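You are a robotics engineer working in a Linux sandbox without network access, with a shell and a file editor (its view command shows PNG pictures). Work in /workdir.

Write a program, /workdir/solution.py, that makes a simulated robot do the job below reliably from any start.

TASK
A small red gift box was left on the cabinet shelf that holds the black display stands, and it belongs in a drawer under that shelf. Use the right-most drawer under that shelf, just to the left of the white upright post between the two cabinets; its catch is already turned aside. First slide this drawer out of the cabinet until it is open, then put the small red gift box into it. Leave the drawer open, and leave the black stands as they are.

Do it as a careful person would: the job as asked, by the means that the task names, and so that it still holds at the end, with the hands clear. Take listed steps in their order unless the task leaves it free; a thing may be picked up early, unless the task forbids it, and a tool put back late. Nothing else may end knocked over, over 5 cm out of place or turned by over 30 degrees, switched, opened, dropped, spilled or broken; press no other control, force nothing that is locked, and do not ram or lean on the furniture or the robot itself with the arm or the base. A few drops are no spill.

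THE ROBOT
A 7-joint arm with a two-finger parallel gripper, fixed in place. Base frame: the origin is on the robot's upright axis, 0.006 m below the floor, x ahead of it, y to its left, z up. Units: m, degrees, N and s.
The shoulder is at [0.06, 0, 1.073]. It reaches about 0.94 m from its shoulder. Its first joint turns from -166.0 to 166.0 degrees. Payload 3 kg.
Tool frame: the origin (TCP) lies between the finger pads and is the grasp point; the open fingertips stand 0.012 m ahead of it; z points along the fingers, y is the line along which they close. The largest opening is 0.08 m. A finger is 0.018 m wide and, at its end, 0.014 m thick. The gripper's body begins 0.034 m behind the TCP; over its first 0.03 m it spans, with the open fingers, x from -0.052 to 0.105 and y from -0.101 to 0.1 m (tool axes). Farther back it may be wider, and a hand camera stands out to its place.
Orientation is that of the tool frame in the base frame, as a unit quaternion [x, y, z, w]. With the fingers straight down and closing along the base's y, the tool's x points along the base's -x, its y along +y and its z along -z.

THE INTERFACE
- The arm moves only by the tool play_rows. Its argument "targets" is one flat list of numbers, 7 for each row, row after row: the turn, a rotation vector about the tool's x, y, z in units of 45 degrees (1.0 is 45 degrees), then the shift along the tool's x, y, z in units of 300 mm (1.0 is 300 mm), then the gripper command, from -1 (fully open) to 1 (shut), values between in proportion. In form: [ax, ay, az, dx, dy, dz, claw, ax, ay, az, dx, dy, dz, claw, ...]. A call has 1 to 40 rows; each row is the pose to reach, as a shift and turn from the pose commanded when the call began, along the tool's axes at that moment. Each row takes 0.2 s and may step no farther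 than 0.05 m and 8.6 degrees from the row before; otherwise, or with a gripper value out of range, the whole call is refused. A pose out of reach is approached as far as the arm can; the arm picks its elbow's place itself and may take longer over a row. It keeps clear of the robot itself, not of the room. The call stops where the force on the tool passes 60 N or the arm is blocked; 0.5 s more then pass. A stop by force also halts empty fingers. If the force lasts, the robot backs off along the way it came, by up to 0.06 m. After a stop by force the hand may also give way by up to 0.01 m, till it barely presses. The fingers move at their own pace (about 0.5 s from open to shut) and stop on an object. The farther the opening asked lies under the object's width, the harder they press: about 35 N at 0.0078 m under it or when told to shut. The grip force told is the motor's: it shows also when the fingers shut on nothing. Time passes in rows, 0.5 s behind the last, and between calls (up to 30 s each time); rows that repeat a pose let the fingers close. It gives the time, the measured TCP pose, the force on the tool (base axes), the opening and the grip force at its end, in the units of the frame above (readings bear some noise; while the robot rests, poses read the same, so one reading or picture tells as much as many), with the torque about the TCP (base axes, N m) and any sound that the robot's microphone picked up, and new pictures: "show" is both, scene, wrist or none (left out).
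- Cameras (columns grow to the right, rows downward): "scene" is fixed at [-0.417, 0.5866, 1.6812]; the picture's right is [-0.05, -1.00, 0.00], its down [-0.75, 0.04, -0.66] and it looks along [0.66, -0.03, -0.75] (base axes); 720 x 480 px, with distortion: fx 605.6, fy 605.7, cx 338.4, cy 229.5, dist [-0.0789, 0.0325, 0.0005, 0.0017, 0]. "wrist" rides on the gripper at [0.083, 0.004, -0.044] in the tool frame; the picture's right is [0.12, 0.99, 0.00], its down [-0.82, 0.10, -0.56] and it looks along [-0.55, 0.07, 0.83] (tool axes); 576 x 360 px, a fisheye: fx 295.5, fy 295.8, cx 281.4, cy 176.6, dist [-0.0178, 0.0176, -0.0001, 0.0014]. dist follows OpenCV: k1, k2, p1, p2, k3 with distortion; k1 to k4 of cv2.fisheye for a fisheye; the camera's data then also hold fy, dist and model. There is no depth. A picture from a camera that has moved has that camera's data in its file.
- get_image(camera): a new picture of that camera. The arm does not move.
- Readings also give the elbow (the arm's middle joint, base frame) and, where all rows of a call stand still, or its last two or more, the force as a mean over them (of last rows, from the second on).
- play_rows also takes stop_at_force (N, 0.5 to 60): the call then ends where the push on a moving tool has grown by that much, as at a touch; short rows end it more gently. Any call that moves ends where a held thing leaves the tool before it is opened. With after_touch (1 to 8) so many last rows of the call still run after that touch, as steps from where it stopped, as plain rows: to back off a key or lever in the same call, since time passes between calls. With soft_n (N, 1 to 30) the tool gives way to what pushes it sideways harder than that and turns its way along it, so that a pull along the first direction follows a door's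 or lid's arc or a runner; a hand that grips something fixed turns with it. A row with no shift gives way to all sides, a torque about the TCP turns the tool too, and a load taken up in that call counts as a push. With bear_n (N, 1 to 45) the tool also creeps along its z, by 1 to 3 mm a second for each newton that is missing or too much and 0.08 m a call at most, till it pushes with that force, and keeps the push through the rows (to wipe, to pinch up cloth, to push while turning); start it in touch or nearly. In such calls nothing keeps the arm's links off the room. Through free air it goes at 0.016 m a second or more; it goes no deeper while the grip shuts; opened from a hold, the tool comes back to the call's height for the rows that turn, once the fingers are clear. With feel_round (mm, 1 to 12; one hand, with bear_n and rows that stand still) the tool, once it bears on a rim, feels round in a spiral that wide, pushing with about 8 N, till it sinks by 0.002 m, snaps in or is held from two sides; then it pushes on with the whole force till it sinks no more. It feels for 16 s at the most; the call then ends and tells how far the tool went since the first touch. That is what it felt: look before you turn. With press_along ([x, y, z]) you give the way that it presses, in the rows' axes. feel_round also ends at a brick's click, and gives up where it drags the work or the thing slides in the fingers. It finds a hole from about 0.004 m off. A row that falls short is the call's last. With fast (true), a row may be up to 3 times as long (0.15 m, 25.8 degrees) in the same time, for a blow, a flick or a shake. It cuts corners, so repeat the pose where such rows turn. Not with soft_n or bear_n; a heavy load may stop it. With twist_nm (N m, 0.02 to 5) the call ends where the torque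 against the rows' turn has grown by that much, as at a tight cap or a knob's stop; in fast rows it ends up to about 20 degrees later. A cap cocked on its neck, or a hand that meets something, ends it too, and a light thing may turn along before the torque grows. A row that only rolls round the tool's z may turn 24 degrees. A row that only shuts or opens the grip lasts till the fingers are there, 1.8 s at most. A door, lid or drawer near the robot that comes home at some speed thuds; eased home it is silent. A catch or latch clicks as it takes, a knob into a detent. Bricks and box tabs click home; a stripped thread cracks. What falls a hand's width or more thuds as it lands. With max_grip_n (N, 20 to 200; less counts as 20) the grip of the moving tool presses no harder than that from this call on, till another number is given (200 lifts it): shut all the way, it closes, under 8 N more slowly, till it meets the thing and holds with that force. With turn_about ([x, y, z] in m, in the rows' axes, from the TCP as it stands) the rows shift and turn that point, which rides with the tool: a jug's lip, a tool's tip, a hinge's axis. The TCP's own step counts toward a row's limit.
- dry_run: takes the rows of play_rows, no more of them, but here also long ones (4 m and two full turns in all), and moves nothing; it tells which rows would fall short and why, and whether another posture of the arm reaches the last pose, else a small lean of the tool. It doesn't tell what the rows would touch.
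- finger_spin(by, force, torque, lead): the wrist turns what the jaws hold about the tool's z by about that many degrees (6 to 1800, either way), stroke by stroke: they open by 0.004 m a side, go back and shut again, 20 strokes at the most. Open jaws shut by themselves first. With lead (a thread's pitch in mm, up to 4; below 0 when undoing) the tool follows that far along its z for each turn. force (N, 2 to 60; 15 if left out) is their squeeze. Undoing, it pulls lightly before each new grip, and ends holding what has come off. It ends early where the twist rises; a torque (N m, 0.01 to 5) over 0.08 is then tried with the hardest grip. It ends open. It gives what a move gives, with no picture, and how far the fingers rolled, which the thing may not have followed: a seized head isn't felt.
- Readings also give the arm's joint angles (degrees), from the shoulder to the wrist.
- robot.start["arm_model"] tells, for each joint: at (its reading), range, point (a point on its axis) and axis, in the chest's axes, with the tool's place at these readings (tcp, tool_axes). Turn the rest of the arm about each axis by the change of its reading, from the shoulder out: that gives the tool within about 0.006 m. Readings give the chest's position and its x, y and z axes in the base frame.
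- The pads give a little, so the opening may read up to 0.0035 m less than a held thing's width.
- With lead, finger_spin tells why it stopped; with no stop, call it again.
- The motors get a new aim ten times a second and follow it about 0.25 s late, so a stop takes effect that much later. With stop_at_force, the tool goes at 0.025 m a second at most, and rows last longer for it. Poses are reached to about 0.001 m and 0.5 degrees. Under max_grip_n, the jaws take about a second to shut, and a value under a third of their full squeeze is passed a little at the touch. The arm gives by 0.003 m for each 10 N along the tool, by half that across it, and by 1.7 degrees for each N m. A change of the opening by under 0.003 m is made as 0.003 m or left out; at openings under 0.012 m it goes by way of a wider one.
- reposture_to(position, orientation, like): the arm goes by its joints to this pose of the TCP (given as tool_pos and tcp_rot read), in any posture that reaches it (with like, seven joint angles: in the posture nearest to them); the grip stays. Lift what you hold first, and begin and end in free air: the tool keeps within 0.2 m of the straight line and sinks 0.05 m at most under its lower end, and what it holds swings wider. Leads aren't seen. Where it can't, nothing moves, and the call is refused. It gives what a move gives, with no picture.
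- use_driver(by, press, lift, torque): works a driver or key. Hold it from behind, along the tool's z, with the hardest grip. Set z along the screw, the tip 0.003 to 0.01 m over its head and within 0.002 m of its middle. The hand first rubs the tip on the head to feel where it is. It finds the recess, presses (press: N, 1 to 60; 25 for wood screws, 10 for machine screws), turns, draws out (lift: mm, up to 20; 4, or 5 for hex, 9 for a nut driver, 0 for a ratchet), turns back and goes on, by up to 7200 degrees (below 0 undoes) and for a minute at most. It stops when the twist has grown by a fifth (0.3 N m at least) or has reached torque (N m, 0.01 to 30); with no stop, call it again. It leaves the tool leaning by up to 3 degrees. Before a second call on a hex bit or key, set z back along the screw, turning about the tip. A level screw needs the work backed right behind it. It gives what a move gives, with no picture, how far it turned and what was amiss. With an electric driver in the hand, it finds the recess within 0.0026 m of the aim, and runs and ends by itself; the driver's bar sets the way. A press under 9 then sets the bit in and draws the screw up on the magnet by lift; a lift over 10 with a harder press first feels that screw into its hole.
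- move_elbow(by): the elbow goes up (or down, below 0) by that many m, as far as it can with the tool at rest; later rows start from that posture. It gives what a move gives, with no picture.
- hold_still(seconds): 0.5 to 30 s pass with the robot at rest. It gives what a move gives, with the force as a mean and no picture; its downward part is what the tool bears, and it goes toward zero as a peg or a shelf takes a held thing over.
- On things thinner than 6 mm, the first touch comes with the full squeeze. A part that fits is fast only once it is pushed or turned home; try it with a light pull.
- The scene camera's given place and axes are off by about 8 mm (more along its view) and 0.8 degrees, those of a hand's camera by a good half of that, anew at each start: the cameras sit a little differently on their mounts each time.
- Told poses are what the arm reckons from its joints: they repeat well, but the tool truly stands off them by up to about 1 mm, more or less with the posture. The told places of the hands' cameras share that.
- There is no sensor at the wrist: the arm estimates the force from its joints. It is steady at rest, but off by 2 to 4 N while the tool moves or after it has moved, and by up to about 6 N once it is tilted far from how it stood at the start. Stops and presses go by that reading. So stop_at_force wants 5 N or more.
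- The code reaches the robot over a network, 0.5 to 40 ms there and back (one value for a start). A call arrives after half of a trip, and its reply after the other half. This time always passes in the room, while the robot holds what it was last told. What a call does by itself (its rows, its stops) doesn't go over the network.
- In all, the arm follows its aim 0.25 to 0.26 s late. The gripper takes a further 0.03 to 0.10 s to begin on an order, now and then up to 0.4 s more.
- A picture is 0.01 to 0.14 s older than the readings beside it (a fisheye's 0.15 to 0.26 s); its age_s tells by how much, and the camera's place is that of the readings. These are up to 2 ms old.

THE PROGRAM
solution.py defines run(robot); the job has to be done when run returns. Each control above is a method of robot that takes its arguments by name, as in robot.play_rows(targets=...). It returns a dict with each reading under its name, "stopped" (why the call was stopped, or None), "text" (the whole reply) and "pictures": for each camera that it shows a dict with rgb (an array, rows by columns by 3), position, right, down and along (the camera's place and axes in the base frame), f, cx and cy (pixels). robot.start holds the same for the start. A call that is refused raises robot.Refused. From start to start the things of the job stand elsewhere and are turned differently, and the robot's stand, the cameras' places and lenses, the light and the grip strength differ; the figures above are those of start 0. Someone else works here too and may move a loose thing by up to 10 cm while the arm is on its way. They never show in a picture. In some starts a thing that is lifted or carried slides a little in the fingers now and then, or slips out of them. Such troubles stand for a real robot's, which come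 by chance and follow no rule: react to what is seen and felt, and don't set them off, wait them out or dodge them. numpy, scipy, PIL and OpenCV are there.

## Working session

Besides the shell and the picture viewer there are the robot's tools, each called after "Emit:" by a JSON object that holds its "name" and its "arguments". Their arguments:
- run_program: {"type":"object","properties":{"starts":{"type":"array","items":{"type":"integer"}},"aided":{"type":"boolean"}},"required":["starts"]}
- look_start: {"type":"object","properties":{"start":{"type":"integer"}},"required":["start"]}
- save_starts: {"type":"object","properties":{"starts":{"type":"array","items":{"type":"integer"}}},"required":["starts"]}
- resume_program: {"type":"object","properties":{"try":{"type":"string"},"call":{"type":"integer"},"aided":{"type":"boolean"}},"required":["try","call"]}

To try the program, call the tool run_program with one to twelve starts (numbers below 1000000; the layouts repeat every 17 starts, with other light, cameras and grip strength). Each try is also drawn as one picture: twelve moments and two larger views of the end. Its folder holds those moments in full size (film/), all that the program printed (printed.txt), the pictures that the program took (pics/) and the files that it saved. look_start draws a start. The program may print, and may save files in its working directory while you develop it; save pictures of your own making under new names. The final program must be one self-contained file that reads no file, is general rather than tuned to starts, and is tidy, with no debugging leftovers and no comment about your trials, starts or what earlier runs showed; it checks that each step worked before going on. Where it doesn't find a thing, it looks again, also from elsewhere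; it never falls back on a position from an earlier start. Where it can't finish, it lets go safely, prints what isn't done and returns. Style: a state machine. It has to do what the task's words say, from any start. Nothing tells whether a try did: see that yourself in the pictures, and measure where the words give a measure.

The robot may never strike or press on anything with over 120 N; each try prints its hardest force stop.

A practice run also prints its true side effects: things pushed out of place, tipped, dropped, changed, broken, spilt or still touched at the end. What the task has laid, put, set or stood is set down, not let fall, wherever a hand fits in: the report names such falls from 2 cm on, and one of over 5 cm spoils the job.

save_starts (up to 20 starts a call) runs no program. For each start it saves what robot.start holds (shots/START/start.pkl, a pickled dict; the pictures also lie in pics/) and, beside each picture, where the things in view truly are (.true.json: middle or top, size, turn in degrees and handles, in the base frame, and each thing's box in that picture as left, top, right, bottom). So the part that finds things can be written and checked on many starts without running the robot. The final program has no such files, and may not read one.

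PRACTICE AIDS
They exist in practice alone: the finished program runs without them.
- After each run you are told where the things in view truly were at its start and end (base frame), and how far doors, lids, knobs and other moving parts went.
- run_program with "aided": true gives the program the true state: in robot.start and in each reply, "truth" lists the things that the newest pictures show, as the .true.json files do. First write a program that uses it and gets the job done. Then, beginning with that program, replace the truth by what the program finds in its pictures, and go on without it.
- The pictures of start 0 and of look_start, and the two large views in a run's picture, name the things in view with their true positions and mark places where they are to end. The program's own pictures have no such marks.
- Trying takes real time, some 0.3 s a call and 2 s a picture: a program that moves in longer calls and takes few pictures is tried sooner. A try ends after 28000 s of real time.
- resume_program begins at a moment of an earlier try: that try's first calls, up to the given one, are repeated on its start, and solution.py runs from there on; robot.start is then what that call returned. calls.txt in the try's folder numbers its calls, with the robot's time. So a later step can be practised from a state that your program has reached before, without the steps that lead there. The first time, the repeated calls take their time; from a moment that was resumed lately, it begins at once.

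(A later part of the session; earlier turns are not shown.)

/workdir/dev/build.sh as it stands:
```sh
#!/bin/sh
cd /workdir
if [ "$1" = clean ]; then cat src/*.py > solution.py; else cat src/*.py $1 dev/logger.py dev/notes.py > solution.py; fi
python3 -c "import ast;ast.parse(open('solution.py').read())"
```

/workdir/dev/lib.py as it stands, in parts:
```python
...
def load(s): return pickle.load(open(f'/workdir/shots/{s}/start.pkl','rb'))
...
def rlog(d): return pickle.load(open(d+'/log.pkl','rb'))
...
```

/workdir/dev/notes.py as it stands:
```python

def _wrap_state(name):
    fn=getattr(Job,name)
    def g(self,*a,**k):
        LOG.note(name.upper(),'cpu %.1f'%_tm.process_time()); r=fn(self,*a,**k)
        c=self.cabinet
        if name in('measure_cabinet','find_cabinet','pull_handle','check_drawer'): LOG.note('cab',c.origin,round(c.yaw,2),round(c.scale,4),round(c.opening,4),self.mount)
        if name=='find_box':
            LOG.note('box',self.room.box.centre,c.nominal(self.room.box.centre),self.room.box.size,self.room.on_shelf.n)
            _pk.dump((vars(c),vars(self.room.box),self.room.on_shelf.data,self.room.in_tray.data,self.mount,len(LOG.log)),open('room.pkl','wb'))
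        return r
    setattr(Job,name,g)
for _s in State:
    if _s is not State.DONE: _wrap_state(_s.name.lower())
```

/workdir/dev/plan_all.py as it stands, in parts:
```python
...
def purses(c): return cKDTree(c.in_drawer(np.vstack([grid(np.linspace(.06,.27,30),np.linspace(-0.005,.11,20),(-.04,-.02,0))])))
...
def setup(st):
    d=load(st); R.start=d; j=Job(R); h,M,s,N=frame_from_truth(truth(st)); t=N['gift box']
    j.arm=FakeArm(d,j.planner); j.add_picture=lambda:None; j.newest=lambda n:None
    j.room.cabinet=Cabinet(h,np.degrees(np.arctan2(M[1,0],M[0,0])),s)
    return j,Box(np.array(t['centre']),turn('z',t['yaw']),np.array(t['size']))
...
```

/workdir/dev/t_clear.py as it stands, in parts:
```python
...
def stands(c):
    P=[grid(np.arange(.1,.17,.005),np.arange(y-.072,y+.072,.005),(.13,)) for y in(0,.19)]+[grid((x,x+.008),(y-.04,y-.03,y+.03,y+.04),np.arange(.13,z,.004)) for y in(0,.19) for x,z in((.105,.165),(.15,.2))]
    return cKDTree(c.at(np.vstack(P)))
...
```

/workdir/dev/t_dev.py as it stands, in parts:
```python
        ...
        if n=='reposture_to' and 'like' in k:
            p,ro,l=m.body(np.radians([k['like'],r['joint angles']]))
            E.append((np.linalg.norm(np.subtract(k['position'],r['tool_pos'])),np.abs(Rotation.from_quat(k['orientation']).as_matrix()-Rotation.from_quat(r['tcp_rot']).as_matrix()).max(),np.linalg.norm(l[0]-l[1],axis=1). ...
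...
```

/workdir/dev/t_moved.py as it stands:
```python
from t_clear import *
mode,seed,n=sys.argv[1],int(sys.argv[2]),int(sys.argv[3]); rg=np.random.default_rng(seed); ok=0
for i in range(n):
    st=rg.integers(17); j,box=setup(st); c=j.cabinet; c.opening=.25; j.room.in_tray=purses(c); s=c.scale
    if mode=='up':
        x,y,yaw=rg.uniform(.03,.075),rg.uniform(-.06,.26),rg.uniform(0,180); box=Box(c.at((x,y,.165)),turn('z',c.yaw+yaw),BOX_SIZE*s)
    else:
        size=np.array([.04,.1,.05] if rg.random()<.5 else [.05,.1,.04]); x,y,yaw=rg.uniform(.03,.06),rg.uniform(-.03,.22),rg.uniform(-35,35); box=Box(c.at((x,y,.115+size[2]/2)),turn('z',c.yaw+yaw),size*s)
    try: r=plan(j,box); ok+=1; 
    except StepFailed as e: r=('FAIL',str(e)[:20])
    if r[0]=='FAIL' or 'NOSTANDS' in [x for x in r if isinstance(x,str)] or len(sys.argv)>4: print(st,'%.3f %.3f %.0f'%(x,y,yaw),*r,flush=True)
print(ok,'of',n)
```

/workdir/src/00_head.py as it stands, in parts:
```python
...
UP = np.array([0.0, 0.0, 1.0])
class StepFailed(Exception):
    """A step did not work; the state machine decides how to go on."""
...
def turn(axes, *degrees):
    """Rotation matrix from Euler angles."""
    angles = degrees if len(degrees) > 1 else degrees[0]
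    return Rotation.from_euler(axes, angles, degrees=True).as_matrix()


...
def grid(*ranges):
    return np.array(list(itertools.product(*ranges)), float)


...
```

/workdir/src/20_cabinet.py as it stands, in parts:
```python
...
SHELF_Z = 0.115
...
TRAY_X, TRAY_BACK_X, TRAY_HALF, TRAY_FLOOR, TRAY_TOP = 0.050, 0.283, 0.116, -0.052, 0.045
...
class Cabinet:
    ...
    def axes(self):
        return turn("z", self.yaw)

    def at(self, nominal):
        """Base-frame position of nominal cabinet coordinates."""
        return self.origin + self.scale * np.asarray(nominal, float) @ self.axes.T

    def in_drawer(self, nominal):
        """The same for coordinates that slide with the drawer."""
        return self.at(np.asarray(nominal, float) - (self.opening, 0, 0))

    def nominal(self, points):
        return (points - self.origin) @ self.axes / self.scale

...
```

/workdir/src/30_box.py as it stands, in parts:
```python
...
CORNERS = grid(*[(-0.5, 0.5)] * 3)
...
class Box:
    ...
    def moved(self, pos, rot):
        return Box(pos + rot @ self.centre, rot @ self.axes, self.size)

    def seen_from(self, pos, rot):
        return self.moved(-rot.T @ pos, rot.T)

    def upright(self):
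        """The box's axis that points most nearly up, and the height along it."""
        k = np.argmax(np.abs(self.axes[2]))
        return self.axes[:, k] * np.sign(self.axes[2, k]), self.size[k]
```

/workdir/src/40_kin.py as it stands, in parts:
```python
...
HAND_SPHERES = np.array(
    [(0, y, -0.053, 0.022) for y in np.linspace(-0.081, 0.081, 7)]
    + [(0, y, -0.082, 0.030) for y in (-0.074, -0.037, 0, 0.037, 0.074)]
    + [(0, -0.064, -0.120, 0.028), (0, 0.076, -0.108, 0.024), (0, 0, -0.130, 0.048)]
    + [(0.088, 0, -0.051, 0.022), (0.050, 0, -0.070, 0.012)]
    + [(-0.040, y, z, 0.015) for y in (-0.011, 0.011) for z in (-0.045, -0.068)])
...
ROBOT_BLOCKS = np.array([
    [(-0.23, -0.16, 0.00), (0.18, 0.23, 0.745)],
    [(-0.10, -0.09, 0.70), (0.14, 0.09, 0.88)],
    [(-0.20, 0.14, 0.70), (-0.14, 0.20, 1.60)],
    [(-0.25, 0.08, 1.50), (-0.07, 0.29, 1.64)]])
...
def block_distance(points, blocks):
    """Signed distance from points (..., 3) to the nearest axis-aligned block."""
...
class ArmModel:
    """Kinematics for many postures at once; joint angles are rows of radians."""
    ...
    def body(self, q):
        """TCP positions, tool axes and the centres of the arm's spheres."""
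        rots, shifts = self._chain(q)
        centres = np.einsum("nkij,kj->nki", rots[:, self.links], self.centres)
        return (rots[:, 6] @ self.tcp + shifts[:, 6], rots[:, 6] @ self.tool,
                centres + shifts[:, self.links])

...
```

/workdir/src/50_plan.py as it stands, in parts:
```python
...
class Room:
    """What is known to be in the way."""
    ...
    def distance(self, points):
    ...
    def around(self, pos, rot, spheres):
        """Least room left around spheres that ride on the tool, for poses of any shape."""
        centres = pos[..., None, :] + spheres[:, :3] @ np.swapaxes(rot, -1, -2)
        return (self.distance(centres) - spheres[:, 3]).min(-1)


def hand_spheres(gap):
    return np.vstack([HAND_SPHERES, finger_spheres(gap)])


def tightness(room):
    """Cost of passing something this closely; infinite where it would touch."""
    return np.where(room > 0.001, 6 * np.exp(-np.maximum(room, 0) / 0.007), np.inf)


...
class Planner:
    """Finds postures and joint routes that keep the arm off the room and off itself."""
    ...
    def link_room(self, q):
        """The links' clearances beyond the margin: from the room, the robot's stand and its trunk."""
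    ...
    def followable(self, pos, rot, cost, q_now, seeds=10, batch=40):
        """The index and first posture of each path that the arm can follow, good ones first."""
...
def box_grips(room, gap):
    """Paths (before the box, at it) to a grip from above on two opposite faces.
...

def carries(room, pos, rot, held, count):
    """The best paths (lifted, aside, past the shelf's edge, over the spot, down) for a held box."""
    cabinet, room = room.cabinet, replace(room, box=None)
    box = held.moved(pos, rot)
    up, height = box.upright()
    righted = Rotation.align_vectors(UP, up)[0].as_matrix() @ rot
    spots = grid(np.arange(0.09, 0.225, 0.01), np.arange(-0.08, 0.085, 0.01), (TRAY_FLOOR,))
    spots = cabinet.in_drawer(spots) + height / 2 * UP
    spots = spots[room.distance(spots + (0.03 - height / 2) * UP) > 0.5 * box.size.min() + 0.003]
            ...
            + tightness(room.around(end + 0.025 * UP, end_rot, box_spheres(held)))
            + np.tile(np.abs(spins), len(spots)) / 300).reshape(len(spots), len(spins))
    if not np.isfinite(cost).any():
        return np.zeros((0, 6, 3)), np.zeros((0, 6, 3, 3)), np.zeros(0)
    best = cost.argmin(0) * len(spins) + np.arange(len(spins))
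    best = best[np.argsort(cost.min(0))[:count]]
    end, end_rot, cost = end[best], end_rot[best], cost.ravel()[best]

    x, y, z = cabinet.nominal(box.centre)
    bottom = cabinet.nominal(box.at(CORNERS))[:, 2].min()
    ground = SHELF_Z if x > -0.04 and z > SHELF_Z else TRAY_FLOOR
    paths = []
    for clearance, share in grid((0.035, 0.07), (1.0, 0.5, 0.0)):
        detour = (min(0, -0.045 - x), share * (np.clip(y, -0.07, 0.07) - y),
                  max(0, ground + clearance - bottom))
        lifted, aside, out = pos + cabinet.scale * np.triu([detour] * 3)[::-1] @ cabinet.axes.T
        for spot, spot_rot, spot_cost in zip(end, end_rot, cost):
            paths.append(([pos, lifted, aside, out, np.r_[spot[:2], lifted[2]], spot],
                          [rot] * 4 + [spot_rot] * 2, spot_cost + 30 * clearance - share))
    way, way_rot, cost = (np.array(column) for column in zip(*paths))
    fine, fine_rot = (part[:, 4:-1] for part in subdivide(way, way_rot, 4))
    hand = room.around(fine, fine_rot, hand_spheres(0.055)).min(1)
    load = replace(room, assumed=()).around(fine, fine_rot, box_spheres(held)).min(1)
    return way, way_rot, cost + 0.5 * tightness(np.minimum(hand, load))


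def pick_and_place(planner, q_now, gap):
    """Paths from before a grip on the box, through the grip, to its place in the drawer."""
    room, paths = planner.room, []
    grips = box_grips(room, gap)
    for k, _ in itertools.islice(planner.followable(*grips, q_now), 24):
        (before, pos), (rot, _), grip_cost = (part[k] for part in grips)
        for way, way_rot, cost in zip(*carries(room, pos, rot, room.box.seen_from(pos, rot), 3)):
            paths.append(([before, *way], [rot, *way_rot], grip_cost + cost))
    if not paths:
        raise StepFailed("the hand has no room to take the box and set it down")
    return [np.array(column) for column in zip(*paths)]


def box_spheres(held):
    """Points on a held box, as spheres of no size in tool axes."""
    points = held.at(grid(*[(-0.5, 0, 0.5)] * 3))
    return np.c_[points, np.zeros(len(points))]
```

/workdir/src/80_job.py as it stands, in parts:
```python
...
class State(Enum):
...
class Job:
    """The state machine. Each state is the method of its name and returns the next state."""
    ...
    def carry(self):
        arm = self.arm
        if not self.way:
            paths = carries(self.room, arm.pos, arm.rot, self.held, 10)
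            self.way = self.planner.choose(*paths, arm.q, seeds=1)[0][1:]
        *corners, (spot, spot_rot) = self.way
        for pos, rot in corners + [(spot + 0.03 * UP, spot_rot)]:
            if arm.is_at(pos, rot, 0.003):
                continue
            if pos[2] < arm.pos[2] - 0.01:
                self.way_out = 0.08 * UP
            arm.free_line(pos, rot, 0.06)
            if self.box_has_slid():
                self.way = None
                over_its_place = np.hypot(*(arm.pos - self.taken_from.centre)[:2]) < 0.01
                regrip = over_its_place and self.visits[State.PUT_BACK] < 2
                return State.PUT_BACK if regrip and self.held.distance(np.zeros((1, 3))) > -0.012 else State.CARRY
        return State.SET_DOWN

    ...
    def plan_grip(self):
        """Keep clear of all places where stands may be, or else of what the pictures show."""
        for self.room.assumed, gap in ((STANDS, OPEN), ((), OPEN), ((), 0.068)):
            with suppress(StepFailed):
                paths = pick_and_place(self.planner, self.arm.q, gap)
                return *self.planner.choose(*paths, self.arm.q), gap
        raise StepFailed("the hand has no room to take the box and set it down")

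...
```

```bash
cd /workdir/dev; export OMP_NUM_THREADS=1 OPENBLAS_NUM_THREADS=1; cat > t_lie.py <<'EOF'
from t_clear import *
rg=np.random.default_rng(0)
for i in range(25):
    st=rg.integers(17); j,box=setup(st); c=j.cabinet; c.opening=.25; room=j.room; room.in_tray=purses(c); s=c.scale; room.on_shelf=stands(c); room.assumed=()
    size=np.array([.04,.1,.05] if rg.random()<.5 else [.05,.1,.04]); x,y,yaw=rg.uniform(.03,.06),rg.uniform(-.03,.22),rg.uniform(-35,35); room.box=box=Box(c.at((x,y,.115+size[2]/2)),turn('z',c.yaw+yaw),size*s)
    if i%2!=int(sys.argv[1]): continue
    out=[]
    for gap in(.08,.068):
        g=box_grips(room,gap); ks=[k for k,_ in itertools.islice(j.planner.followable(*g,j.arm.q),24)]
        cs=[carries(room,g[0][k,1],g[1][k,1],box.seen_from(g[0][k,1],g[1][k,1]),3)[2] for k in ks]
        out.append((int(np.isfinite(g[2]).sum()),len(ks),sum(len(x)>0 for x in cs),int(sum(np.isfinite(x).any() for x in cs))))
    print(st,'%.2f'%s,size[0],'%.3f %.3f %.0f'%(x,y,yaw),out,flush=True)
EOF
(python3 t_lie.py 0 > pa0.txt 2>&1 &) ; python3 t_lie.py 1; sleep 20; cat pa0.txt
```

```text
10 0.95 0.05 0.048 0.152 3 [(0, 0, 0, 0), (0, 0, 0, 0)]
15 1.04 0.05 0.035 0.186 3 [(67, 24, 2, 0), (20, 0, 0, 0)]
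5 1.04 0.05 0.048 0.066 35 [(46, 7, 0, 0), (32, 7, 0, 0)]
16 0.93 0.04 0.052 0.101 -13 [(28, 7, 0, 0), (21, 5, 0, 0)]
8 0.94 0.04 0.048 0.054 -8 [(39, 18, 0, 0), (37, 8, 0, 0)]
15 1.04 0.05 0.037 0.189 -31 [(68, 24, 0, 0), (31, 10, 0, 0)]
5 1.04 0.04 0.042 0.020 -29 [(106, 24, 0, 0), (106, 24, 0, 0)]
9 0.96 0.04 0.033 0.127 30 [(90, 24, 1, 1), (90, 24, 1, 1)]
7 1.03 0.05 0.058 0.085 18 [(45, 0, 0, 0), (34, 0, 0, 0)]
8 0.94 0.05 0.058 -0.001 16 [(0, 0, 0, 0), (0, 0, 0, 0)]
15 1.04 0.05 0.034 0.213 27 [(73, 24, 2, 2), (19, 0, 0, 0)]
13 0.94 0.04 0.046 0.081 30 [(33, 11, 0, 0), (33, 12, 0, 0)]
14 0.94 0.04 0.031 -0.026 22 [(63, 24, 0, 0), (63, 24, 0, 0)]
9 0.96 0.05 0.030 0.184 -33 [(70, 24, 0, 0), (52, 24, 0, 0)]
1 1.08 0.04 0.031 0.001 12 [(121, 24, 7, 7), (121, 24, 7, 7)]
13 0.94 0.05 0.050 0.142 -8 [(12, 3, 0, 0), (0, 0, 0, 0)]
7 1.03 0.05 0.058 0.059 5 [(0, 0, 0, 0), (0, 0, 0, 0)]
5 1.04 0.04 0.049 -0.009 23 [(71, 24, 2, 2), (74, 24, 2, 2)]
11 1.04 0.04 0.044 0.169 -19 [(74, 24, 0, 0), (82, 24, 0, 0)]
10 0.95 0.04 0.050 0.020 31 [(22, 11, 0, 0), (41, 17, 0, 0)]
6 1.04 0.05 0.045 0.076 8 [(89, 24, 2, 1), (37, 0, 0, 0)]
6 1.04 0.05 0.054 0.074 16 [(51, 0, 0, 0), (36, 0, 0, 0)]
16 0.93 0.05 0.030 0.186 34 [(67, 24, 0, 0), (36, 15, 0, 0)]
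6 1.04 0.04 0.037 0.170 30 [(120, 24, 5, 3), (115, 24, 5, 3)]
11 1.04 0.05 0.048 -0.023 15 [(29, 10, 1, 1), (28, 0, 0, 0)]
```

```bash
cd /workdir && python3 - <<'EOF'
def between(f,a,b,new):
    s=open(f).read(); i=s.index(a); k=s.index(b,i); open(f,'w').write(s[:i]+new+s[k:])
f='src/50_plan.py'
between(f,'def carries','    x, y, z = cabinet.nominal(box.centre)','''def set_downs(room, rot, held, count):
    """The best tool poses that rest a held box on the drawer's bare floor, with their costs.

    Only where the hand does not fit in so deep, they lie as little higher as it needs.
    """
    up, height = held.moved(np.zeros(3), rot).upright()
    righted = Rotation.align_vectors(UP, up)[0].as_matrix() @ rot
    spots = grid(np.arange(0.09, 0.225, 0.01), np.arange(-0.08, 0.085, 0.01), (TRAY_FLOOR,))
    spots = room.cabinet.in_drawer(spots)
    spots = spots[room.distance(spots + 0.03 * UP) > held.size.min() / 2 + 0.003]
    spins = np.arange(-120, 121, 10)
    end_rot = np.tile([turn("z", spin) @ righted for spin in spins], (len(spots), 1, 1))
    end = np.repeat(spots + height / 2 * UP, len(spins), 0) - end_rot @ held.centre
    spin = np.tile(spins, len(spots))
    box_cost = tightness(room.around(end + 0.025 * UP, end_rot, box_spheres(held))) + abs(spin) / 300
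    for rise in (0, 0.015, 0.03, 0.042):
        hand_room = room.around(end + rise * UP, end_rot, hand_spheres(0.07))
        cost = box_cost + tightness(hand_room) + 400 * rise
        if np.isfinite(cost).any():
            order = np.argsort(cost)
            best = order[np.sort(np.unique(spin[order], return_index=True)[1])[:count]]
            return list(zip(end[best] + rise * UP, end_rot[best], cost[best]))
    raise StepFailed("the drawer has no room for the box")


def carries(room, pos, rot, held, count):
    """The best paths (lifted, aside, past the shelf's edge, over the spot, down) for a held box."""
    cabinet, room = room.cabinet, replace(room, box=None)
    box, ends = held.moved(pos, rot), set_downs(room, rot, held, count)
''')
s=open(f).read()
s=s.replace('for spot, spot_rot, spot_cost in zip(end, end_rot, cost):','for spot, spot_rot, spot_cost in ends:')
s=s.replace('''        for way, way_rot, cost in zip(*carries(room, pos, rot, room.box.seen_from(pos, rot), 3)):
            paths.append(([before, *way], [rot, *way_rot], grip_cost + cost))
''','''        with suppress(StepFailed):
            for way, way_rot, cost in zip(*carries(room, pos, rot, room.box.seen_from(pos, rot), 3)):
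                paths.append(([before, *way], [rot, *way_rot], grip_cost + cost))
''')
open(f,'w').write(s)
EOF
cd dev; export OMP_NUM_THREADS=1 OPENBLAS_NUM_THREADS=1; (timeout 500 python3 t_clear.py $(seq 0 16) > pa0.txt 2>&1 &) ; timeout 560 python3 t_moved.py lie 0 25 | cut -c1-70; cat pa0.txt
```

```text
10 0.048 0.152 3 FAIL the hand has no room
15 0.035 0.186 3 gap 0.080 skew 12 yaw 43 pitch 74 | in -7 st1@10 s23 
5 0.048 0.066 35 gap 0.080 skew 0 yaw -55 pitch 65 | in -14 st1@10 s26
13 0.050 0.142 -8 gap 0.080 skew 12 yaw 58 pitch 62 | in -23 st1@10 s2
16 0.052 0.101 -13 gap 0.080 skew 12 yaw 47 pitch 67 | in -24 st1@10 s
7 0.058 0.059 5 FAIL the hand has no room
8 0.048 0.054 -8 gap 0.080 skew 24 yaw -20 pitch 66 | in -15 st1@10 s2
5 0.049 -0.009 23 gap 0.080 skew 12 yaw 0 pitch 77 | in -13 st1@10 s25
11 0.044 0.169 -19 gap 0.080 skew 12 yaw 21 pitch 74 | in -10 st1@10 s
5 0.042 0.020 -29 gap 0.080 skew 12 yaw 12 pitch 74 | in -5 st1@10 s22
10 0.050 0.020 31 gap 0.080 skew 12 yaw -21 pitch 71 | in -16 st1@10 s
6 0.045 0.076 8 gap 0.080 skew 12 yaw 8 pitch 78 | in -15 st1@10 s25 |
7 0.058 0.085 18 FAIL the hand has no room
6 0.054 0.074 16 FAIL the hand has no room
8 0.058 -0.001 16 FAIL the hand has no room
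13 0.046 0.081 30 gap 0.080 skew 12 yaw -22 pitch 71 | in -13 st1@10 s
11 0.048 -0.023 15 gap 0.080 skew 12 yaw -7 pitch 77 | in -17 st1@10 s
20 of 25
0 [0.081 0.139] gap 0.080 skew 0 yaw -2 pitch 40 | in 11 st1@10 s21 | carry 11 tab@46 s21 | load -15 st1@8 s24 [-0.06 -0.05]  3s
1 [0.047 0.194] gap 0.080 skew 0 yaw 55 pitch 55 | in 20 st1@10 s21 | carry 13 wallR@49 s0 | load 8 st1@1 s24 [-0.1  -0.07]  3s
2 [0.021 0.159] gap 0.080 skew 0 yaw 10 pitch 70 | in 39 glass@10 s6 | carry 14 wallR@49 s0 | load 23 wallR@36 s0 [-0.09 -0.06]  3s
3 [0.048 0.047] gap 0.080 skew 0 yaw -22 pitch 70 | in 13 st1@10 s24 | carry 14 front@49 s0 | load 8 st1@0 s0 [-0.09 -0.06]  4s
4 [0.059 0.168] gap 0.080 skew 0 yaw 4 pitch 65 | in 9 glass@10 s6 | carry 9 glass@0 s6 | load 4 st1@9 s18 [-0.08 -0.06]  3s
5 [0.038 0.089] gap 0.080 skew 0 yaw -42 pitch 60 | in 17 st1@10 s21 | carry 19 arm@48 s0 | load 16 st1@0 s6 [-0.08 -0.06]  3s
6 [0.072 0.072] gap 0.080 skew 0 yaw 24 pitch 60 | in 15 st1@10 s21 | carry 14 purse@49 s15 | load -17 st1@3 s6 [-0.08 -0.06]  3s
7 [0.05  0.108] gap 0.080 skew 0 yaw -20 pitch 65 | in 18 st1@10 s24 | carry 17 purse@49 s15 | load 8 st1@1 s24 [-0.08 -0.06]  3s
8 [0.054 0.188] gap 0.080 skew 0 yaw 56 pitch 50 | in 11 upper@0 s12 | carry 5 wallR@49 s16 | load -1 st1@4 s6 [-0.08 -0.06]  4s
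9 [0.043 0.158] gap 0.080 skew 0 yaw 56 pitch 55 | in 10 upper@0 s12 | carry 7 front@49 s6 | load 9 st1@7 s18 [-0.09 -0.06]  3s
10 [0.047 0.077] gap 0.080 skew 0 yaw 35 pitch 65 | in 14 st1@10 s21 | carry 13 front@49 s0 | load 6 st1@1 s0 [-0.09 -0.06]  4s
11 [0.048 0.05 ] gap 0.080 skew 0 yaw -33 pitch 70 | in 14 st1@10 s24 | carry 18 wallR@49 s0 | load 7 st1@0 s0 [-0.09 -0.06]  3s
12 [0.063 0.159] gap 0.080 skew 0 yaw 1 pitch 65 | in 14 st1@10 s21 | carry 13 purse@49 s15 | load -3 st1@1 s24 [-0.08 -0.06]  3s
13 [0.059 0.042] gap 0.080 skew 0 yaw -37 pitch 45 | in 13 st1@10 s21 | carry 12 front@49 s11 | load -6 st1@0 s18 [-0.07 -0.06]  3s
14 [0.07  0.162] gap 0.080 skew 0 yaw 11 pitch 65 | in 11 st1@10 s21 | carry 11 upper@10 s14 | load -13 st1@1 s24 [-0.09 -0.06]  3s
15 [0.062 0.072] gap 0.080 skew 0 yaw -15 pitch 65 | in 17 st1@10 s24 | carry 18 wallR@49 s21 | load -3 st1@3 s24 [-0.08 -0.06]  3s
16 [0.046 0.183] gap 0.080 skew 0 yaw 13 pitch 65 | in 11 glass@10 s6 | carry 11 glass@0 s6 | load 13 st1@3 s18 [-0.09 -0.06]  3s
```

```bash
cd /workdir && python3 - <<'EOF'
def sub(f,a,b,n=1):
    s=open(f).read(); assert s.count(a)>=1,(f,a); open(f,'w').write(s.replace(a,b))
def between(f,a,b,new):
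    s=open(f).read(); i=s.index(a); k=s.index(b,i); open(f,'w').write(s[:i]+new+s[k:])
f='src/50_plan.py'
between(f,'def carries','    way, way_rot, cost = (np.array(column) for column in zip(*paths))\n    fine','''def carries(room, pos, rot, held, count):
    """The best paths for a held box: up, off the stands, aside, out, over its spot and down."""
    cabinet, room = room.cabinet, replace(room, box=None)
    box, ends = held.moved(pos, rot), set_downs(room, rot, held, count)
    x, y, z = cabinet.nominal(box.centre)
    bottom = cabinet.nominal(box.at(CORNERS))[:, 2].min()
    ground = SHELF_Z if x > -0.04 and z > SHELF_Z else TRAY_FLOOR
    off, out = min(0, 0.048 - x), min(0, -0.045 - x)
    paths = []
    for clearance, share in grid((0.035, 0.07), (1.0, 0.5, 0.0)):
        up, aside = max(0, ground + clearance - bottom), share * (np.clip(y, -0.07, 0.07) - y)
        shifts = np.array([(0, 0, up), (off, 0, up), (off, aside, up), (out, aside, up)])
        corners = pos + cabinet.scale * shifts @ cabinet.axes.T
        for spot, spot_rot, spot_cost in ends:
            paths.append(([pos, *corners, np.r_[spot[:2], corners[0, 2]], spot],
                          [rot] * 5 + [spot_rot] * 2, spot_cost + 30 * clearance - share))
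''')
sub('src/80_job.py','[:2]) < 0.01','[:2]) < 0.045')
EOF
cat > dev/x_skew.py <<'EOF'

_bg=box_grips
def box_grips(room,gap):
    w,r,c=_bg(room,gap); sk=np.degrees(np.arccos(np.clip(np.abs(r[:,0,:,1]@room.box.axes).max(1),0,1)))
    return w,r,np.where(sk>20,c,np.inf)
_fb=Job.find_box
def _f(self):
    r=_fb(self)
    if self.visits[State.FIND_BOX]==1: self.room.box=self.room.box.moved(-0.015*self.cabinet.axes[:,1],np.eye(3))
    return r
Job.find_box=_f
_gb=Job.grip_box
def _g(self):
    r=_gb(self); print('held',self.held.centre,self.held.axes[1],self.arm.gap); return r
Job.grip_box=_g
EOF
sh dev/build.sh dev/x_skew.py
```

```text
(no output)
```

Emit:
{"name": "run_program", "arguments": {"starts": [17,45]}}

```text
start 17: the program ran to its end; ended at 171 s after 101 calls; force stops 0; side effects: none; picture: runs/013_start17/film.png
truly, at the start (base frame, m): short cabinet fourth drawer middle [0.244, 0.738, 0.826], slid to 0.0 (shut 0.0, open 0.232); gift box middle [0.115, 0.796, 0.995], turned 40.0 degrees
truly, at the end (base frame, m): short cabinet fourth drawer middle [0.074, 0.584, 0.826], slid to 0.2295 (shut 0.0, open 0.232); gift box middle [0.135, 0.569, 0.84], turned -30.0 degrees; short cabinet fourth drawer top [0.091, 0.6, 0.794], turned -48.0 degrees; short cabinet fourth drawer catch middle [0.18, 0.628, 0.93], turned to 90.0 degrees (shut 0.0, open 90.0); leather purse middle [0.084, 0.661, 0.832], turned -46.0 degrees; leather purse middle [0.012, 0.595, 0.801], turned -48.0 degrees; leather purse middle [0.081, 0.659, 0.817], turned -46.0 degrees; leather purse middle [0.083, 0.659, 0.801], turned -47.0 degrees; display stand middle [0.259, 0.765, 0.991], turned -49.0 degrees; polish bottle middle [0.018, 0.896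, 1.0], turned -93.0 degrees; plate easel middle [0.254, 0.751, 1.292], turned -58.0 degrees; short cabinet third drawer catch middle [-0.03, 0.86, 0.892], turned to -0.0 degrees (shut 0.0, open 90.0); bag of wadding middle [0.37, 0.533, 0.98]; display stand middle [0.145, 0.895, 0.991], turned -49.0 degrees; brass wall plate middle [0.25, 0.749, 1.337], turned -58.0 degrees; display stand middle [0.323, 0.819, 0.991], turned -48.0 degrees
truly, parts that move: short cabinet fourth drawer slides from 0 (shut) to 232 (open) mm: 0 at the start, 0 to 232.1 on the way, 229.5 at the end; short cabinet fourth drawer catch turns from 0 (shut) to 90 (open) degrees: 90 at the start, 90 to 90 on the way, 90 at the end; long cabinet first drawer catch turns from 0 (shut) to 90 (open) degrees: -0 at the start, -0 to -0 on the way, -0 at the end; short cabinet third drawer catch turns from 0 (shut) to 90 (open) degrees: -0 at the start, -0 to -0 on the way, -0 at the end; short cabinet third drawer slides from 0 (shut) to 232 (open) mm: 0 at the start, 0 to 0 on the way, 0 at the end; long cabinet first drawer slides from 0 (shut) to 232 (open) mm: 0 at the start, 0 to 0 on the way, 0 at the end
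GRIP_BOX: the box is no longer where it was
held [-0.0257 -0.0004  0.0246] [ 0.4136 -0.9105  0.0006] 0.057
Done: the drawer is 99% open and the box is in it.

start 45: the program ran to its end; ended at 217 s after 46 calls; force stops 0; side effects: none; picture: runs/013_start45/film.png
truly, at the start (base frame, m): short cabinet fourth drawer middle [0.34, 0.733, 0.923], slid to 0.0 (shut 0.0, open 0.261); gift box middle [0.24, 0.687, 1.115], turned -160.0 degrees
truly, at the end (base frame, m): short cabinet fourth drawer middle [0.18, 0.529, 0.923], slid to 0.2597 (shut 0.0, open 0.261); gift box middle [0.24, 0.687, 1.115], turned -160.0 degrees; short cabinet fourth drawer top [0.196, 0.549, 0.887], turned -38.0 degrees; leather purse middle [0.109, 0.529, 0.895], turned -38.0 degrees; leather purse middle [0.174, 0.614, 0.913], turned -36.0 degrees; leather purse middle [0.177, 0.616, 0.93], turned -36.0 degrees; leather purse middle [0.176, 0.613, 0.895], turned -37.0 degrees; short cabinet fourth drawer catch middle [0.29, 0.599, 1.04], turned to 90.0 degrees (shut 0.0, open 90.0); short cabinet third drawer catch middle [0.014, 0.816, 0.997], turned to -0.0 degrees (shut 0.0, open 90.0); display stand middle [0.342, 0.705, 1.106], turned -39.0 degrees
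truly, parts that move: short cabinet fourth drawer slides from 0 (shut) to 261 (open) mm: 0 at the start, 0 to 261 on the way, 259.7 at the end; short cabinet third drawer catch turns from 0 (shut) to 90 (open) degrees: -0 at the start, -0 to -0 on the way, -0 at the end; short cabinet fourth drawer catch turns from 0 (shut) to 90 (open) degrees: 90 at the start, 90 to 90 on the way, 90 at the end; short cabinet third drawer slides from 0 (shut) to 261 (open) mm: 0 at the start, 0 to 0 on the way, 0 at the end; long cabinet first drawer catch turns from 0 (shut) to 90 (open) degrees: -0 at the start, -0 to -0 on the way, -0 at the end; long cabinet first drawer slides from 0 (shut) to 261 (open) mm: 0 at the start, 0 to 0 on the way, 0 at the end
MEASURE_CABINET: a move was stopped: the arm was blocked (hand on the robot's body); the commanded pose is now the measured one
CHECK_DRAWER: no free route between two postures
CHECK_DRAWER: no free route between two postures
CHECK_DRAWER: no free route between two postures
CHECK_DRAWER: no free route between two postures
CHECK_DRAWER: no free route between two postures
CHECK_DRAWER: no free route between two postures
CHECK_DRAWER: no free route between two postures
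CHECK_DRAWER: no free route between two postures
Not done: the gift box has not been seen in the drawer.
```

```bash
cd /workdir; cut -c1-170 runs/013_start45/trace.txt | grep -v "play 1 {'show'" | head -60; cut -c1-150 runs/013_start17/trace.txt | head -16; cd dev; export OMP_NUM_THREADS=1 OPENBLAS_NUM_THREADS=1; cat > t_45.py <<'EOF'
from lib import *
L=rlog('/workdir/runs/013_start45'); m=ArmModel(L[0][2]); pl=Planner(m,Room())
for i,(n,k,r) in enumerate(L[:8]):
    q=np.radians(r['joint angles']); print(i,np.round(k.get('like',0)),np.degrees(q).round(),pl.link_room(q[None])[0], r['text'][:300].replace('\n',' | ') if r.get('stopped') else '')
print(pl.link_room(np.radians(L[-1][2]['joint angles'])[None]))
EOF
python3 t_45.py
```

```text
# FIND_CABINET cpu 0.3
# cab [0.2446 0.6141 0.9399] 51.83 1.044 0.0 [0. 0. 0. 0. 0. 0.]
# MEASURE_CABINET cpu 2.9
1 5.2 repo 34.8  [-0.1157, 0.3182, 1.3132] [46, 73, 143, 106, -48, 131, -180] [-0.2, -0.1, 1.1] 0.08 0.1 the arm was blocked (hand on the robot's body); the commanded pos
2 6.3 play 3  [-0.1156, 0.3174, 1.3132] [46, 73, 143, 106, -48, 131, -180] [0.2, -1.1, 1.4] 0.08 0.1  
# FIND_CABINET cpu 4.7
# cab [0.2439 0.6131 0.9402] 51.83 1.0445 0.0 [0. 0. 0. 0. 0. 0.]
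# MEASURE_CABINET cpu 7.2
REFUSED reposture_to it found no way there; nothing moved
REFUSED reposture_to it found no way there; nothing moved
REFUSED reposture_to it found no way there; nothing moved
REFUSED reposture_to it found no way there; nothing moved
5 17.4 repo 13.6  [-0.1499, 0.3705, 1.3252] [26, 66, 131, 107, -26, 96, -190] [-0.1, -0.7, 1.1] 0.08 0.1  
6 19.0 repo 0.2  [-0.1741, 0.4192, 1.2206] [28, 63, 116, 110, -25, 90, -167] [0.3, -0.8, 0.0] 0.08 0.0  
7 21.0 repo 0.3  [-0.2131, 0.4273, 1.0259] [45, 42, 86, 112, -22, 84, -114] [-1.0, 1.2, 1.0] 0.08 0.0  
8 22.9 repo 0.3  [-0.1289, 0.4687, 0.9663] [61, 21, 56, 115, -20, 77, -60] [-0.8, -0.1, 1.3] 0.08 0.1  
9 24.9 repo 5.5  [-0.0197, 0.5172, 1.0705] [73, 0, 32, 118, -18, 71, -7] [-1.7, 0.0, 0.0] 0.08 0.0  
10 26.9 repo 3.8  [0.0917, 0.5007, 1.2445] [91, -21, -1, 120, -14, 64, 45] [0.6, -0.1, 0.1] 0.08 0.1  
12 29.7 repo 2.9  [0.0657, 0.6185, 1.1211] [98, 7, 0, 107, -40, 65, 100] [-0.3, 1.0, 1.7] 0.08 0.1  
14 32.3 repo 1.1  [0.0817, 0.5918, 1.0982] [92, 1, 0, 117, -20, 53, 62] [-0.7, 0.7, 1.7] 0.08 0.1  
15 33.9 repo 1.1  [0.1128, 0.5721, 1.0972] [88, -5, -4, 126, 0, 40, 24] [1.2, -0.1, 0.5] 0.08 0.1  
16 35.5 repo 1.3  [0.1704, 0.5437, 1.1032] [84, -11, -6, 136, 20, 28, -14] [0.2, -0.7, 0.9] 0.08 0.0  
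17 37.1 repo 0.4  [0.2478, 0.4901, 1.0998] [77, -17, -6, 146, 40, 15, -51] [-0.5, 1.5, 1.2] 0.08 0.0  
# cab [0.2489 0.6153 0.9393] 51.82 1.043 0.001 [-0.0014  0.0029  0.0019 -0.005   0.0028  0.    ]
# PULL_HANDLE cpu 13.4
19 40.5 repo 2.1  [0.1695, 0.501, 0.9592] [81, 2, 0, 135, -30, 43, 2] [0.1, -0.2, 2.3] 0.08 0.1  
20 42.0 repo 1.0  [0.196, 0.5185, 0.935] [87, 12, 1, 130, -65, 56, 28] [-0.9, 0.3, 0.8] 0.08 0.0  
21 43.6 repo 1.2  [0.194, 0.5926, 0.9515] [89, 22, 4, 124, -100, 71, 55] [1.1, -0.5, 1.6] 0.08 0.0  
23 45.7 play 3  [0.194, 0.5926, 0.9516] [89, 22, 4, 124, -100, 71, 55] [0.9, -0.3, 1.5] 0.0402 0.1  
24 46.7 play 2  [0.2252, 0.6051, 0.9447] [86, 24, 3, 122, -103, 68, 55] [0.7, 0.7, 2.5] 0.0402 0.0  
25 48.7 play 7 {'stop_at_force': 10} [0.2486, 0.6144, 0.9392] [85, 26, 2, 119, -105, 66, 56] [0.4, -0.5, 1.4] 0.0402 0.1  
26 50.1 play 3 {'max_grip_n': 200, 'soft_n': 12} [0.2491, 0.6145, 0.94] [85, 26, 1, 119, -106, 66, 55] [1.4, -0.7, 4.8] 0.0187 52.2  
27 50.8 play 1  [0.2491, 0.6145, 0.94] [85, 26, 1, 119, -106, 66, 55] [1.5, -0.8, 4.8] 0.0187 51.9  
28 56.3 play 25 {'soft_n': 12} [0.0967, 0.4197, 0.9406] [97, 7, 16, 151, -88, 84, 65] [7.7, 0.9, 7.0] 0.0175 52.7  
29 58.9 play 10 {'stop_at_force': 10} [0.0881, 0.4089, 0.9404] [98, 7, 17, 152, -86, 85, 65] [3.6, -0.1, 5.7] 0.0175 52.4 stopped in row 10: the force on the tool changed
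30 59.7 play 1  [0.0886, 0.4096, 0.9405] [97, 7, 17, 152, -86, 85, 65] [4.4, -7.8, 7.1] 0.0175 52.2  
31 61.4 play 3  [0.0887, 0.4096, 0.9406] [97, 7, 17, 152, -86, 85, 65] [1.4, 0.3, 1.5] 0.0394 0.0  
32 62.5 play 3  [0.0708, 0.3907, 0.9393] [99, 5, 19, 154, -82, 85, 67] [0.2, 1.6, 2.2] 0.0394 0.1  
33 63.9 play 3  [0.0704, 0.3909, 0.9394] [99, 5, 19, 154, -82, 85, 67] [0.1, 1.4, 1.7] 0.0796 0.0  
# cab [0.2492 0.6151 0.9393] 51.81 1.0449 0.25 [-0.0017  0.0033  0.0011 -0.0046  0.0026 -0.    ]
# CHECK_DRAWER cpu 13.7
34 82.8 play 3  [0.0704, 0.3909, 0.9394] [99, 5, 19, 154, -82, 85, 67] [0.1, 1.4, 1.7] 0.0796 0.0  
# CHECK_DRAWER cpu 31.5
35 103.8 play 3  [0.0704, 0.3909, 0.9394] [99, 5, 19, 154, -82, 85, 67] [0.1, 1.4, 1.7] 0.0796 0.1  
# CHECK_DRAWER cpu 51.4
36 123.2 play 3  [0.0704, 0.3909, 0.9394] [99, 5, 19, 154, -82, 85, 67] [0.2, 1.2, 1.6] 0.0796 0.1  
# CHECK_DRAWER cpu 69.7
37 140.2 play 3  [0.0704, 0.3909, 0.9394] [99, 5, 19, 154, -82, 85, 67] [0.3, 1.2, 1.4] 0.0796 0.1  
# CHECK_DRAWER cpu 85.5
38 159.0 play 3  [0.0704, 0.3909, 0.9394] [99, 5, 19, 154, -82, 85, 67] [0.1, 1.1, 1.5] 0.0796 0.1  
# CHECK_DRAWER cpu 103.3
39 179.3 play 3  [0.0704, 0.3909, 0.9394] [99, 5, 19, 154, -82, 85, 67] [0.2, 1.1, 1.5] 0.0796 0.0  
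# CHECK_DRAWER cpu 122.5
40 197.5 play 3  [0.0704, 0.3909, 0.9394] [99, 5, 19, 154, -82, 85, 67] [0.3, 1.0, 1.5] 0.0796 0.0  
# CHECK_DRAWER cpu 139.6
41 215.5 play 3  [0.0703, 0.3909, 0.9394] [99, 5, 19, 154, -82, 85, 67] [0.2, 1.1, 1.5] 0.0796 0.1  
# GIVE_UP cpu 156.4
42 216.6 play 3  [0.0704, 0.3909, 0.9394] [99, 5, 19, 154, -82, 85, 67] [0.2, 1.0, 1.5] 0.0796 0.1  
# cpu 156.423847704
# FIND_CABINET cpu 0.3
# cab [0.1492 0.6489 0.8403] 41.95 0.9343 0.0 [0. 0. 0. 0. 0. 0.]
# MEASURE_CABINET cpu 2.8
1 8.0 repo 1.7  [-0.469, 0.1333, 1.2008] [91, -14, 65, 106, 21, 79, 101] [-0.9, 1.4, 1.0] 0.0801 0.1  
2 10.4 repo 3.8  [-0.4356, 0.0568, 1.7038] [102, -29, 48, 74, -12, 47, 94] [-2.0, -0.2, 1.0] 0.0801 0.0  
3 12.8 repo 3.1  [0.0035, -0.3697, 1.9254] [118, -42, 29, 43, -51, 16, 89] [-2.1, -0.1, -0.2] 0.0801 0.1  
4 15.9 repo 3.0  [0.2199, 0.2725, 1.6394] [68, -42, -6, 93, 4, 70, 62] [-1.5, 2.2, 0.9] 0.0801 0.0  
5 17.4 repo 3.1  [0.1585, 0.469, 1.2296] [64, -20, 12, 118, 4, 74, 66] [-1.7, 1.1, 1.2] 0.0801 0.1  
6 18.7 repo 2.7  [-0.0154, 0.5572, 1.1161] [72, -4, 29, 119, -13, 56, 66] [-1.1, 0.6, 1.0] 0.0801 0.0  
7 19.4 play 1 {'show': 'wrist'} [-0.0154, 0.5573, 1.1161] [72, -4, 29, 119, -13, 56, 66] [-0.4, 0.6, 1.5] 0.0801 0.1  
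8 21.3 repo 0.4  [-0.0049, 0.6504, 0.9964] [87, 30, 22, 92, -45, 78, 85] [-0.4, 0.8, 0.5] 0.0801 0.0  
9 22.0 play 1 {'show': 'wrist'} [-0.0048, 0.6503, 0.9968] [87, 30, 22, 92, -45, 78, 85] [0.4, 1.2, 0.0] 0.0801 0.1  
10 24.2 repo 3.8  [0.0993, 0.5582, 0.9824] [74, 3, 13, 136, -66, 26, 59] [-2.0, 2.1, 0.7] 0.0801 0.1  
11 25.0 play 1 {'show': 'wrist'} [0.0989, 0.5577, 0.9824] [74, 2, 13, 136, -66, 26, 59] [-1.6, 2.1, 0.6] 0.0801 0.1  
# cab [0.1463 0.6491 0.8396] 42.04 0.9313 0.0 [ 0.0021  0.0021 -0.0007  0.0038  0.0014 -0.0037]
# PULL_HANDLE cpu 7.4
0 0 [  48.   76.  145.  106.  -50.  134. -181.] [ 0.07  -0.044  0.262] 
1 [  47.   78.  136.  101.  -51.  127. -145.] [  46.   73.  143.  106.  -48.  131. -180.] [ 0.07  -0.04   0.264] clock: 5.2 | tool_pos: [-0.1157, 0.3182, 1.3132] | tcp_rot: [0.028, 1.0, -0.008, 0.001] | ft_force: [-0.2, -0.1, 1.1] | torque: [-0.13, -0.11, -0.15] | finger_gap: 0.08 | gripper_force: 0.1 | joint angles: [46.0, 73.2, 143.4, 106.1, -48.2, 131.3, -179.6] | elbow: [0.2209, 0.238, 1.2271] | the forearm leant on somethi
2 0 [  46.   73.  143.  106.  -48.  131. -180.] [ 0.07  -0.04   0.264] 
3 0 [  46.   73.  143.  106.  -48.  131. -180.] [ 0.07  -0.04   0.264] 
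4 0 [  46.   73.  143.  106.  -48.  131. -180.] [ 0.07  -0.04   0.264] 
5 [  39.   79.  136.  106.  -39.  104. -178.] [  26.   66.  131.  107.  -26.   96. -190.] [0.07  0.001 0.275] 
6 [  28.   63.  116.  109.  -25.   90. -167.] [  28.   63.  116.  110.  -25.   90. -167.] [0.07  0.054 0.273] 
7 [  45.   42.   86.  112.  -22.   84. -114.] [  45.   42.   86.  112.  -22.   84. -114.] [0.07  0.108 0.272] 
[[ 0.07  -0.001  0.081]]
```

View /workdir/runs/013_start45/film.png

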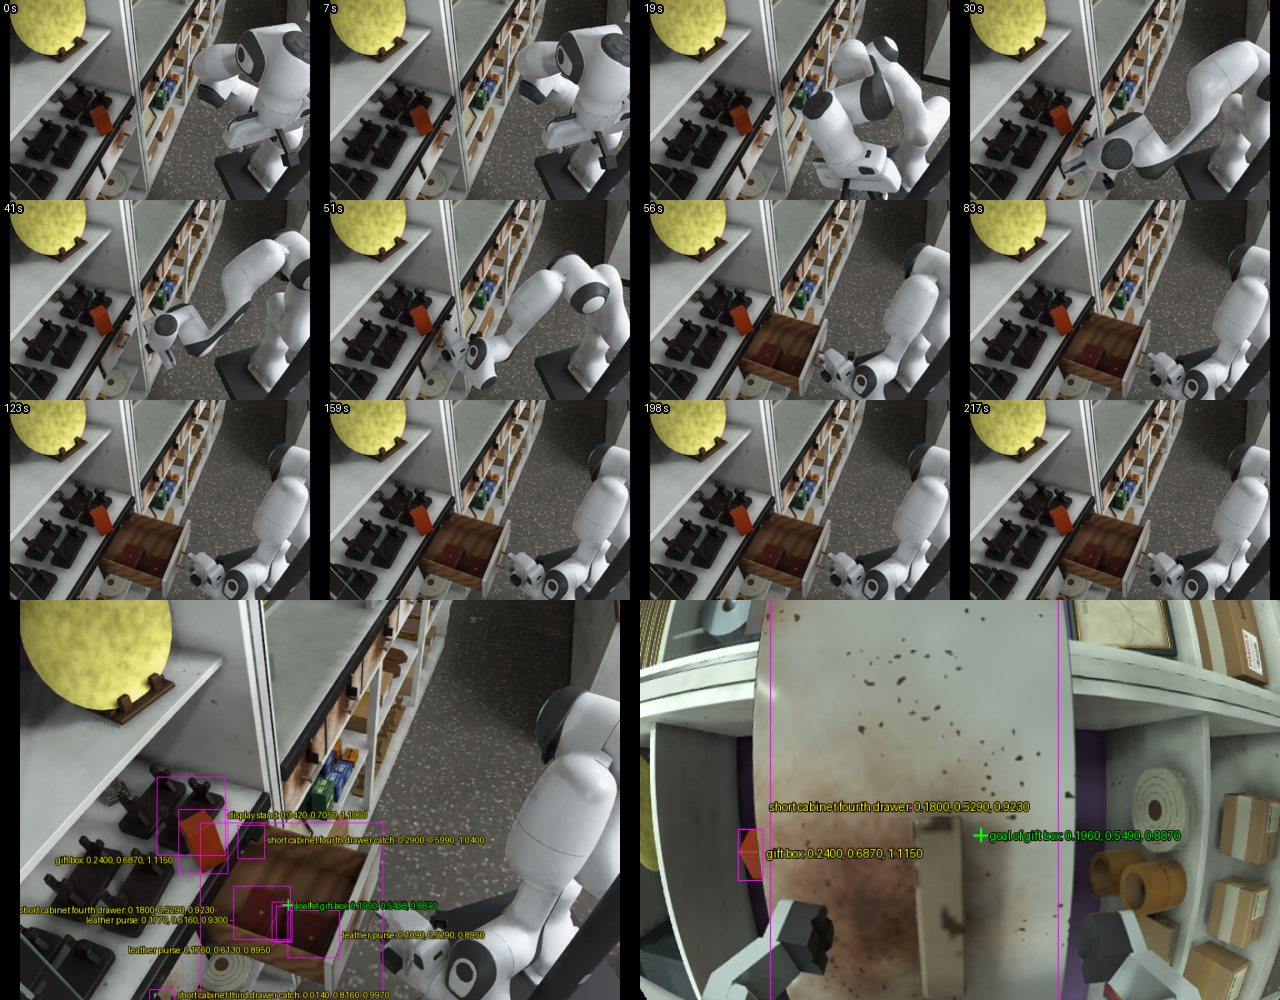

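```bash
cd /workdir/dev; export OMP_NUM_THREADS=1 OPENBLAS_NUM_THREADS=1; cat > t_45.py <<'EOF'
from lib import *
L=rlog('/workdir/runs/013_start45'); m=ArmModel(L[0][2]); pl=Planner(m,Room())
print(L[1][2]['text'][260:])
def cl(q):
    pos,rot,links=m.body(np.radians([q])); C=np.vstack([links[0],pos+HAND_SPHERES[:,:3]@rot[0].T]); r=np.r_[m.radii,HAND_SPHERES[:,3]]
    for b in range(4):
        d=(block_distance(C,ROBOT_BLOCKS[b:b+1])-r)[9:]; print('   block',b,'links %.3f (%d) hand %.3f (%d)'%(d[:10].min(),d[:10].argmin(),d[10:].min(),d[10:].argmin()))
for i in(0,1,-1): print(i); cl(L[i][2]['joint angles'])
cl(L[1][1]['like'])
for d in sorted(glob.glob('/workdir/runs/009*/log.pkl')+glob.glob('/workdir/runs/01*/log.pkl')):
    for i,(n,k,r) in enumerate(pickle.load(open(d,'rb'))):
        for l in r.get('text','').split('\n'):
            if 'lean' in l or 'touch' in l: print(d[14:27],i,l[:150])
EOF
python3 t_45.py
```

```text
38, 1.2271]
the forearm leant on something, up to 12 N
chest position: [-0.0001, 0.0004, 1.073]
chest axes: [[1.0, 0.0, 0.0001], [0.0, 1.0, -0.0005], [-0.0001, 0.0005, 1.0]]
stops so far: 1
stopped: the arm was blocked (hand on the robot's body); the commanded pose is now the measured one
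0
   block 0 links 0.385 (0) hand 0.600 (0)
   block 1 links 0.306 (0) hand 0.486 (0)
   block 2 links 0.068 (6) hand 0.021 (7)
   block 3 links -0.024 (8) hand 0.014 (14)
1
   block 0 links 0.394 (0) hand 0.601 (0)
   block 1 links 0.311 (0) hand 0.488 (0)
   block 2 links 0.062 (6) hand 0.019 (7)
   block 3 links -0.020 (8) hand 0.015 (14)
-1
   block 0 links 0.192 (8) hand 0.152 (11)
   block 1 links 0.141 (6) hand 0.190 (15)
   block 2 links 0.019 (6) hand 0.121 (14)
   block 3 links 0.064 (1) hand 0.456 (12)
   block 0 links 0.359 (0) hand 0.582 (19)
   block 1 links 0.288 (0) hand 0.508 (17)
   block 2 links 0.120 (6) hand 0.117 (0)
   block 3 links 0.008 (6) hand 0.087 (12)
013_start45/l 1 the forearm leant on something, up to 12 N
013_start45/l 4 the wrist leant on something, up to 5 N
013_start45/l 5 the wrist leant on something, up to 7 N
```

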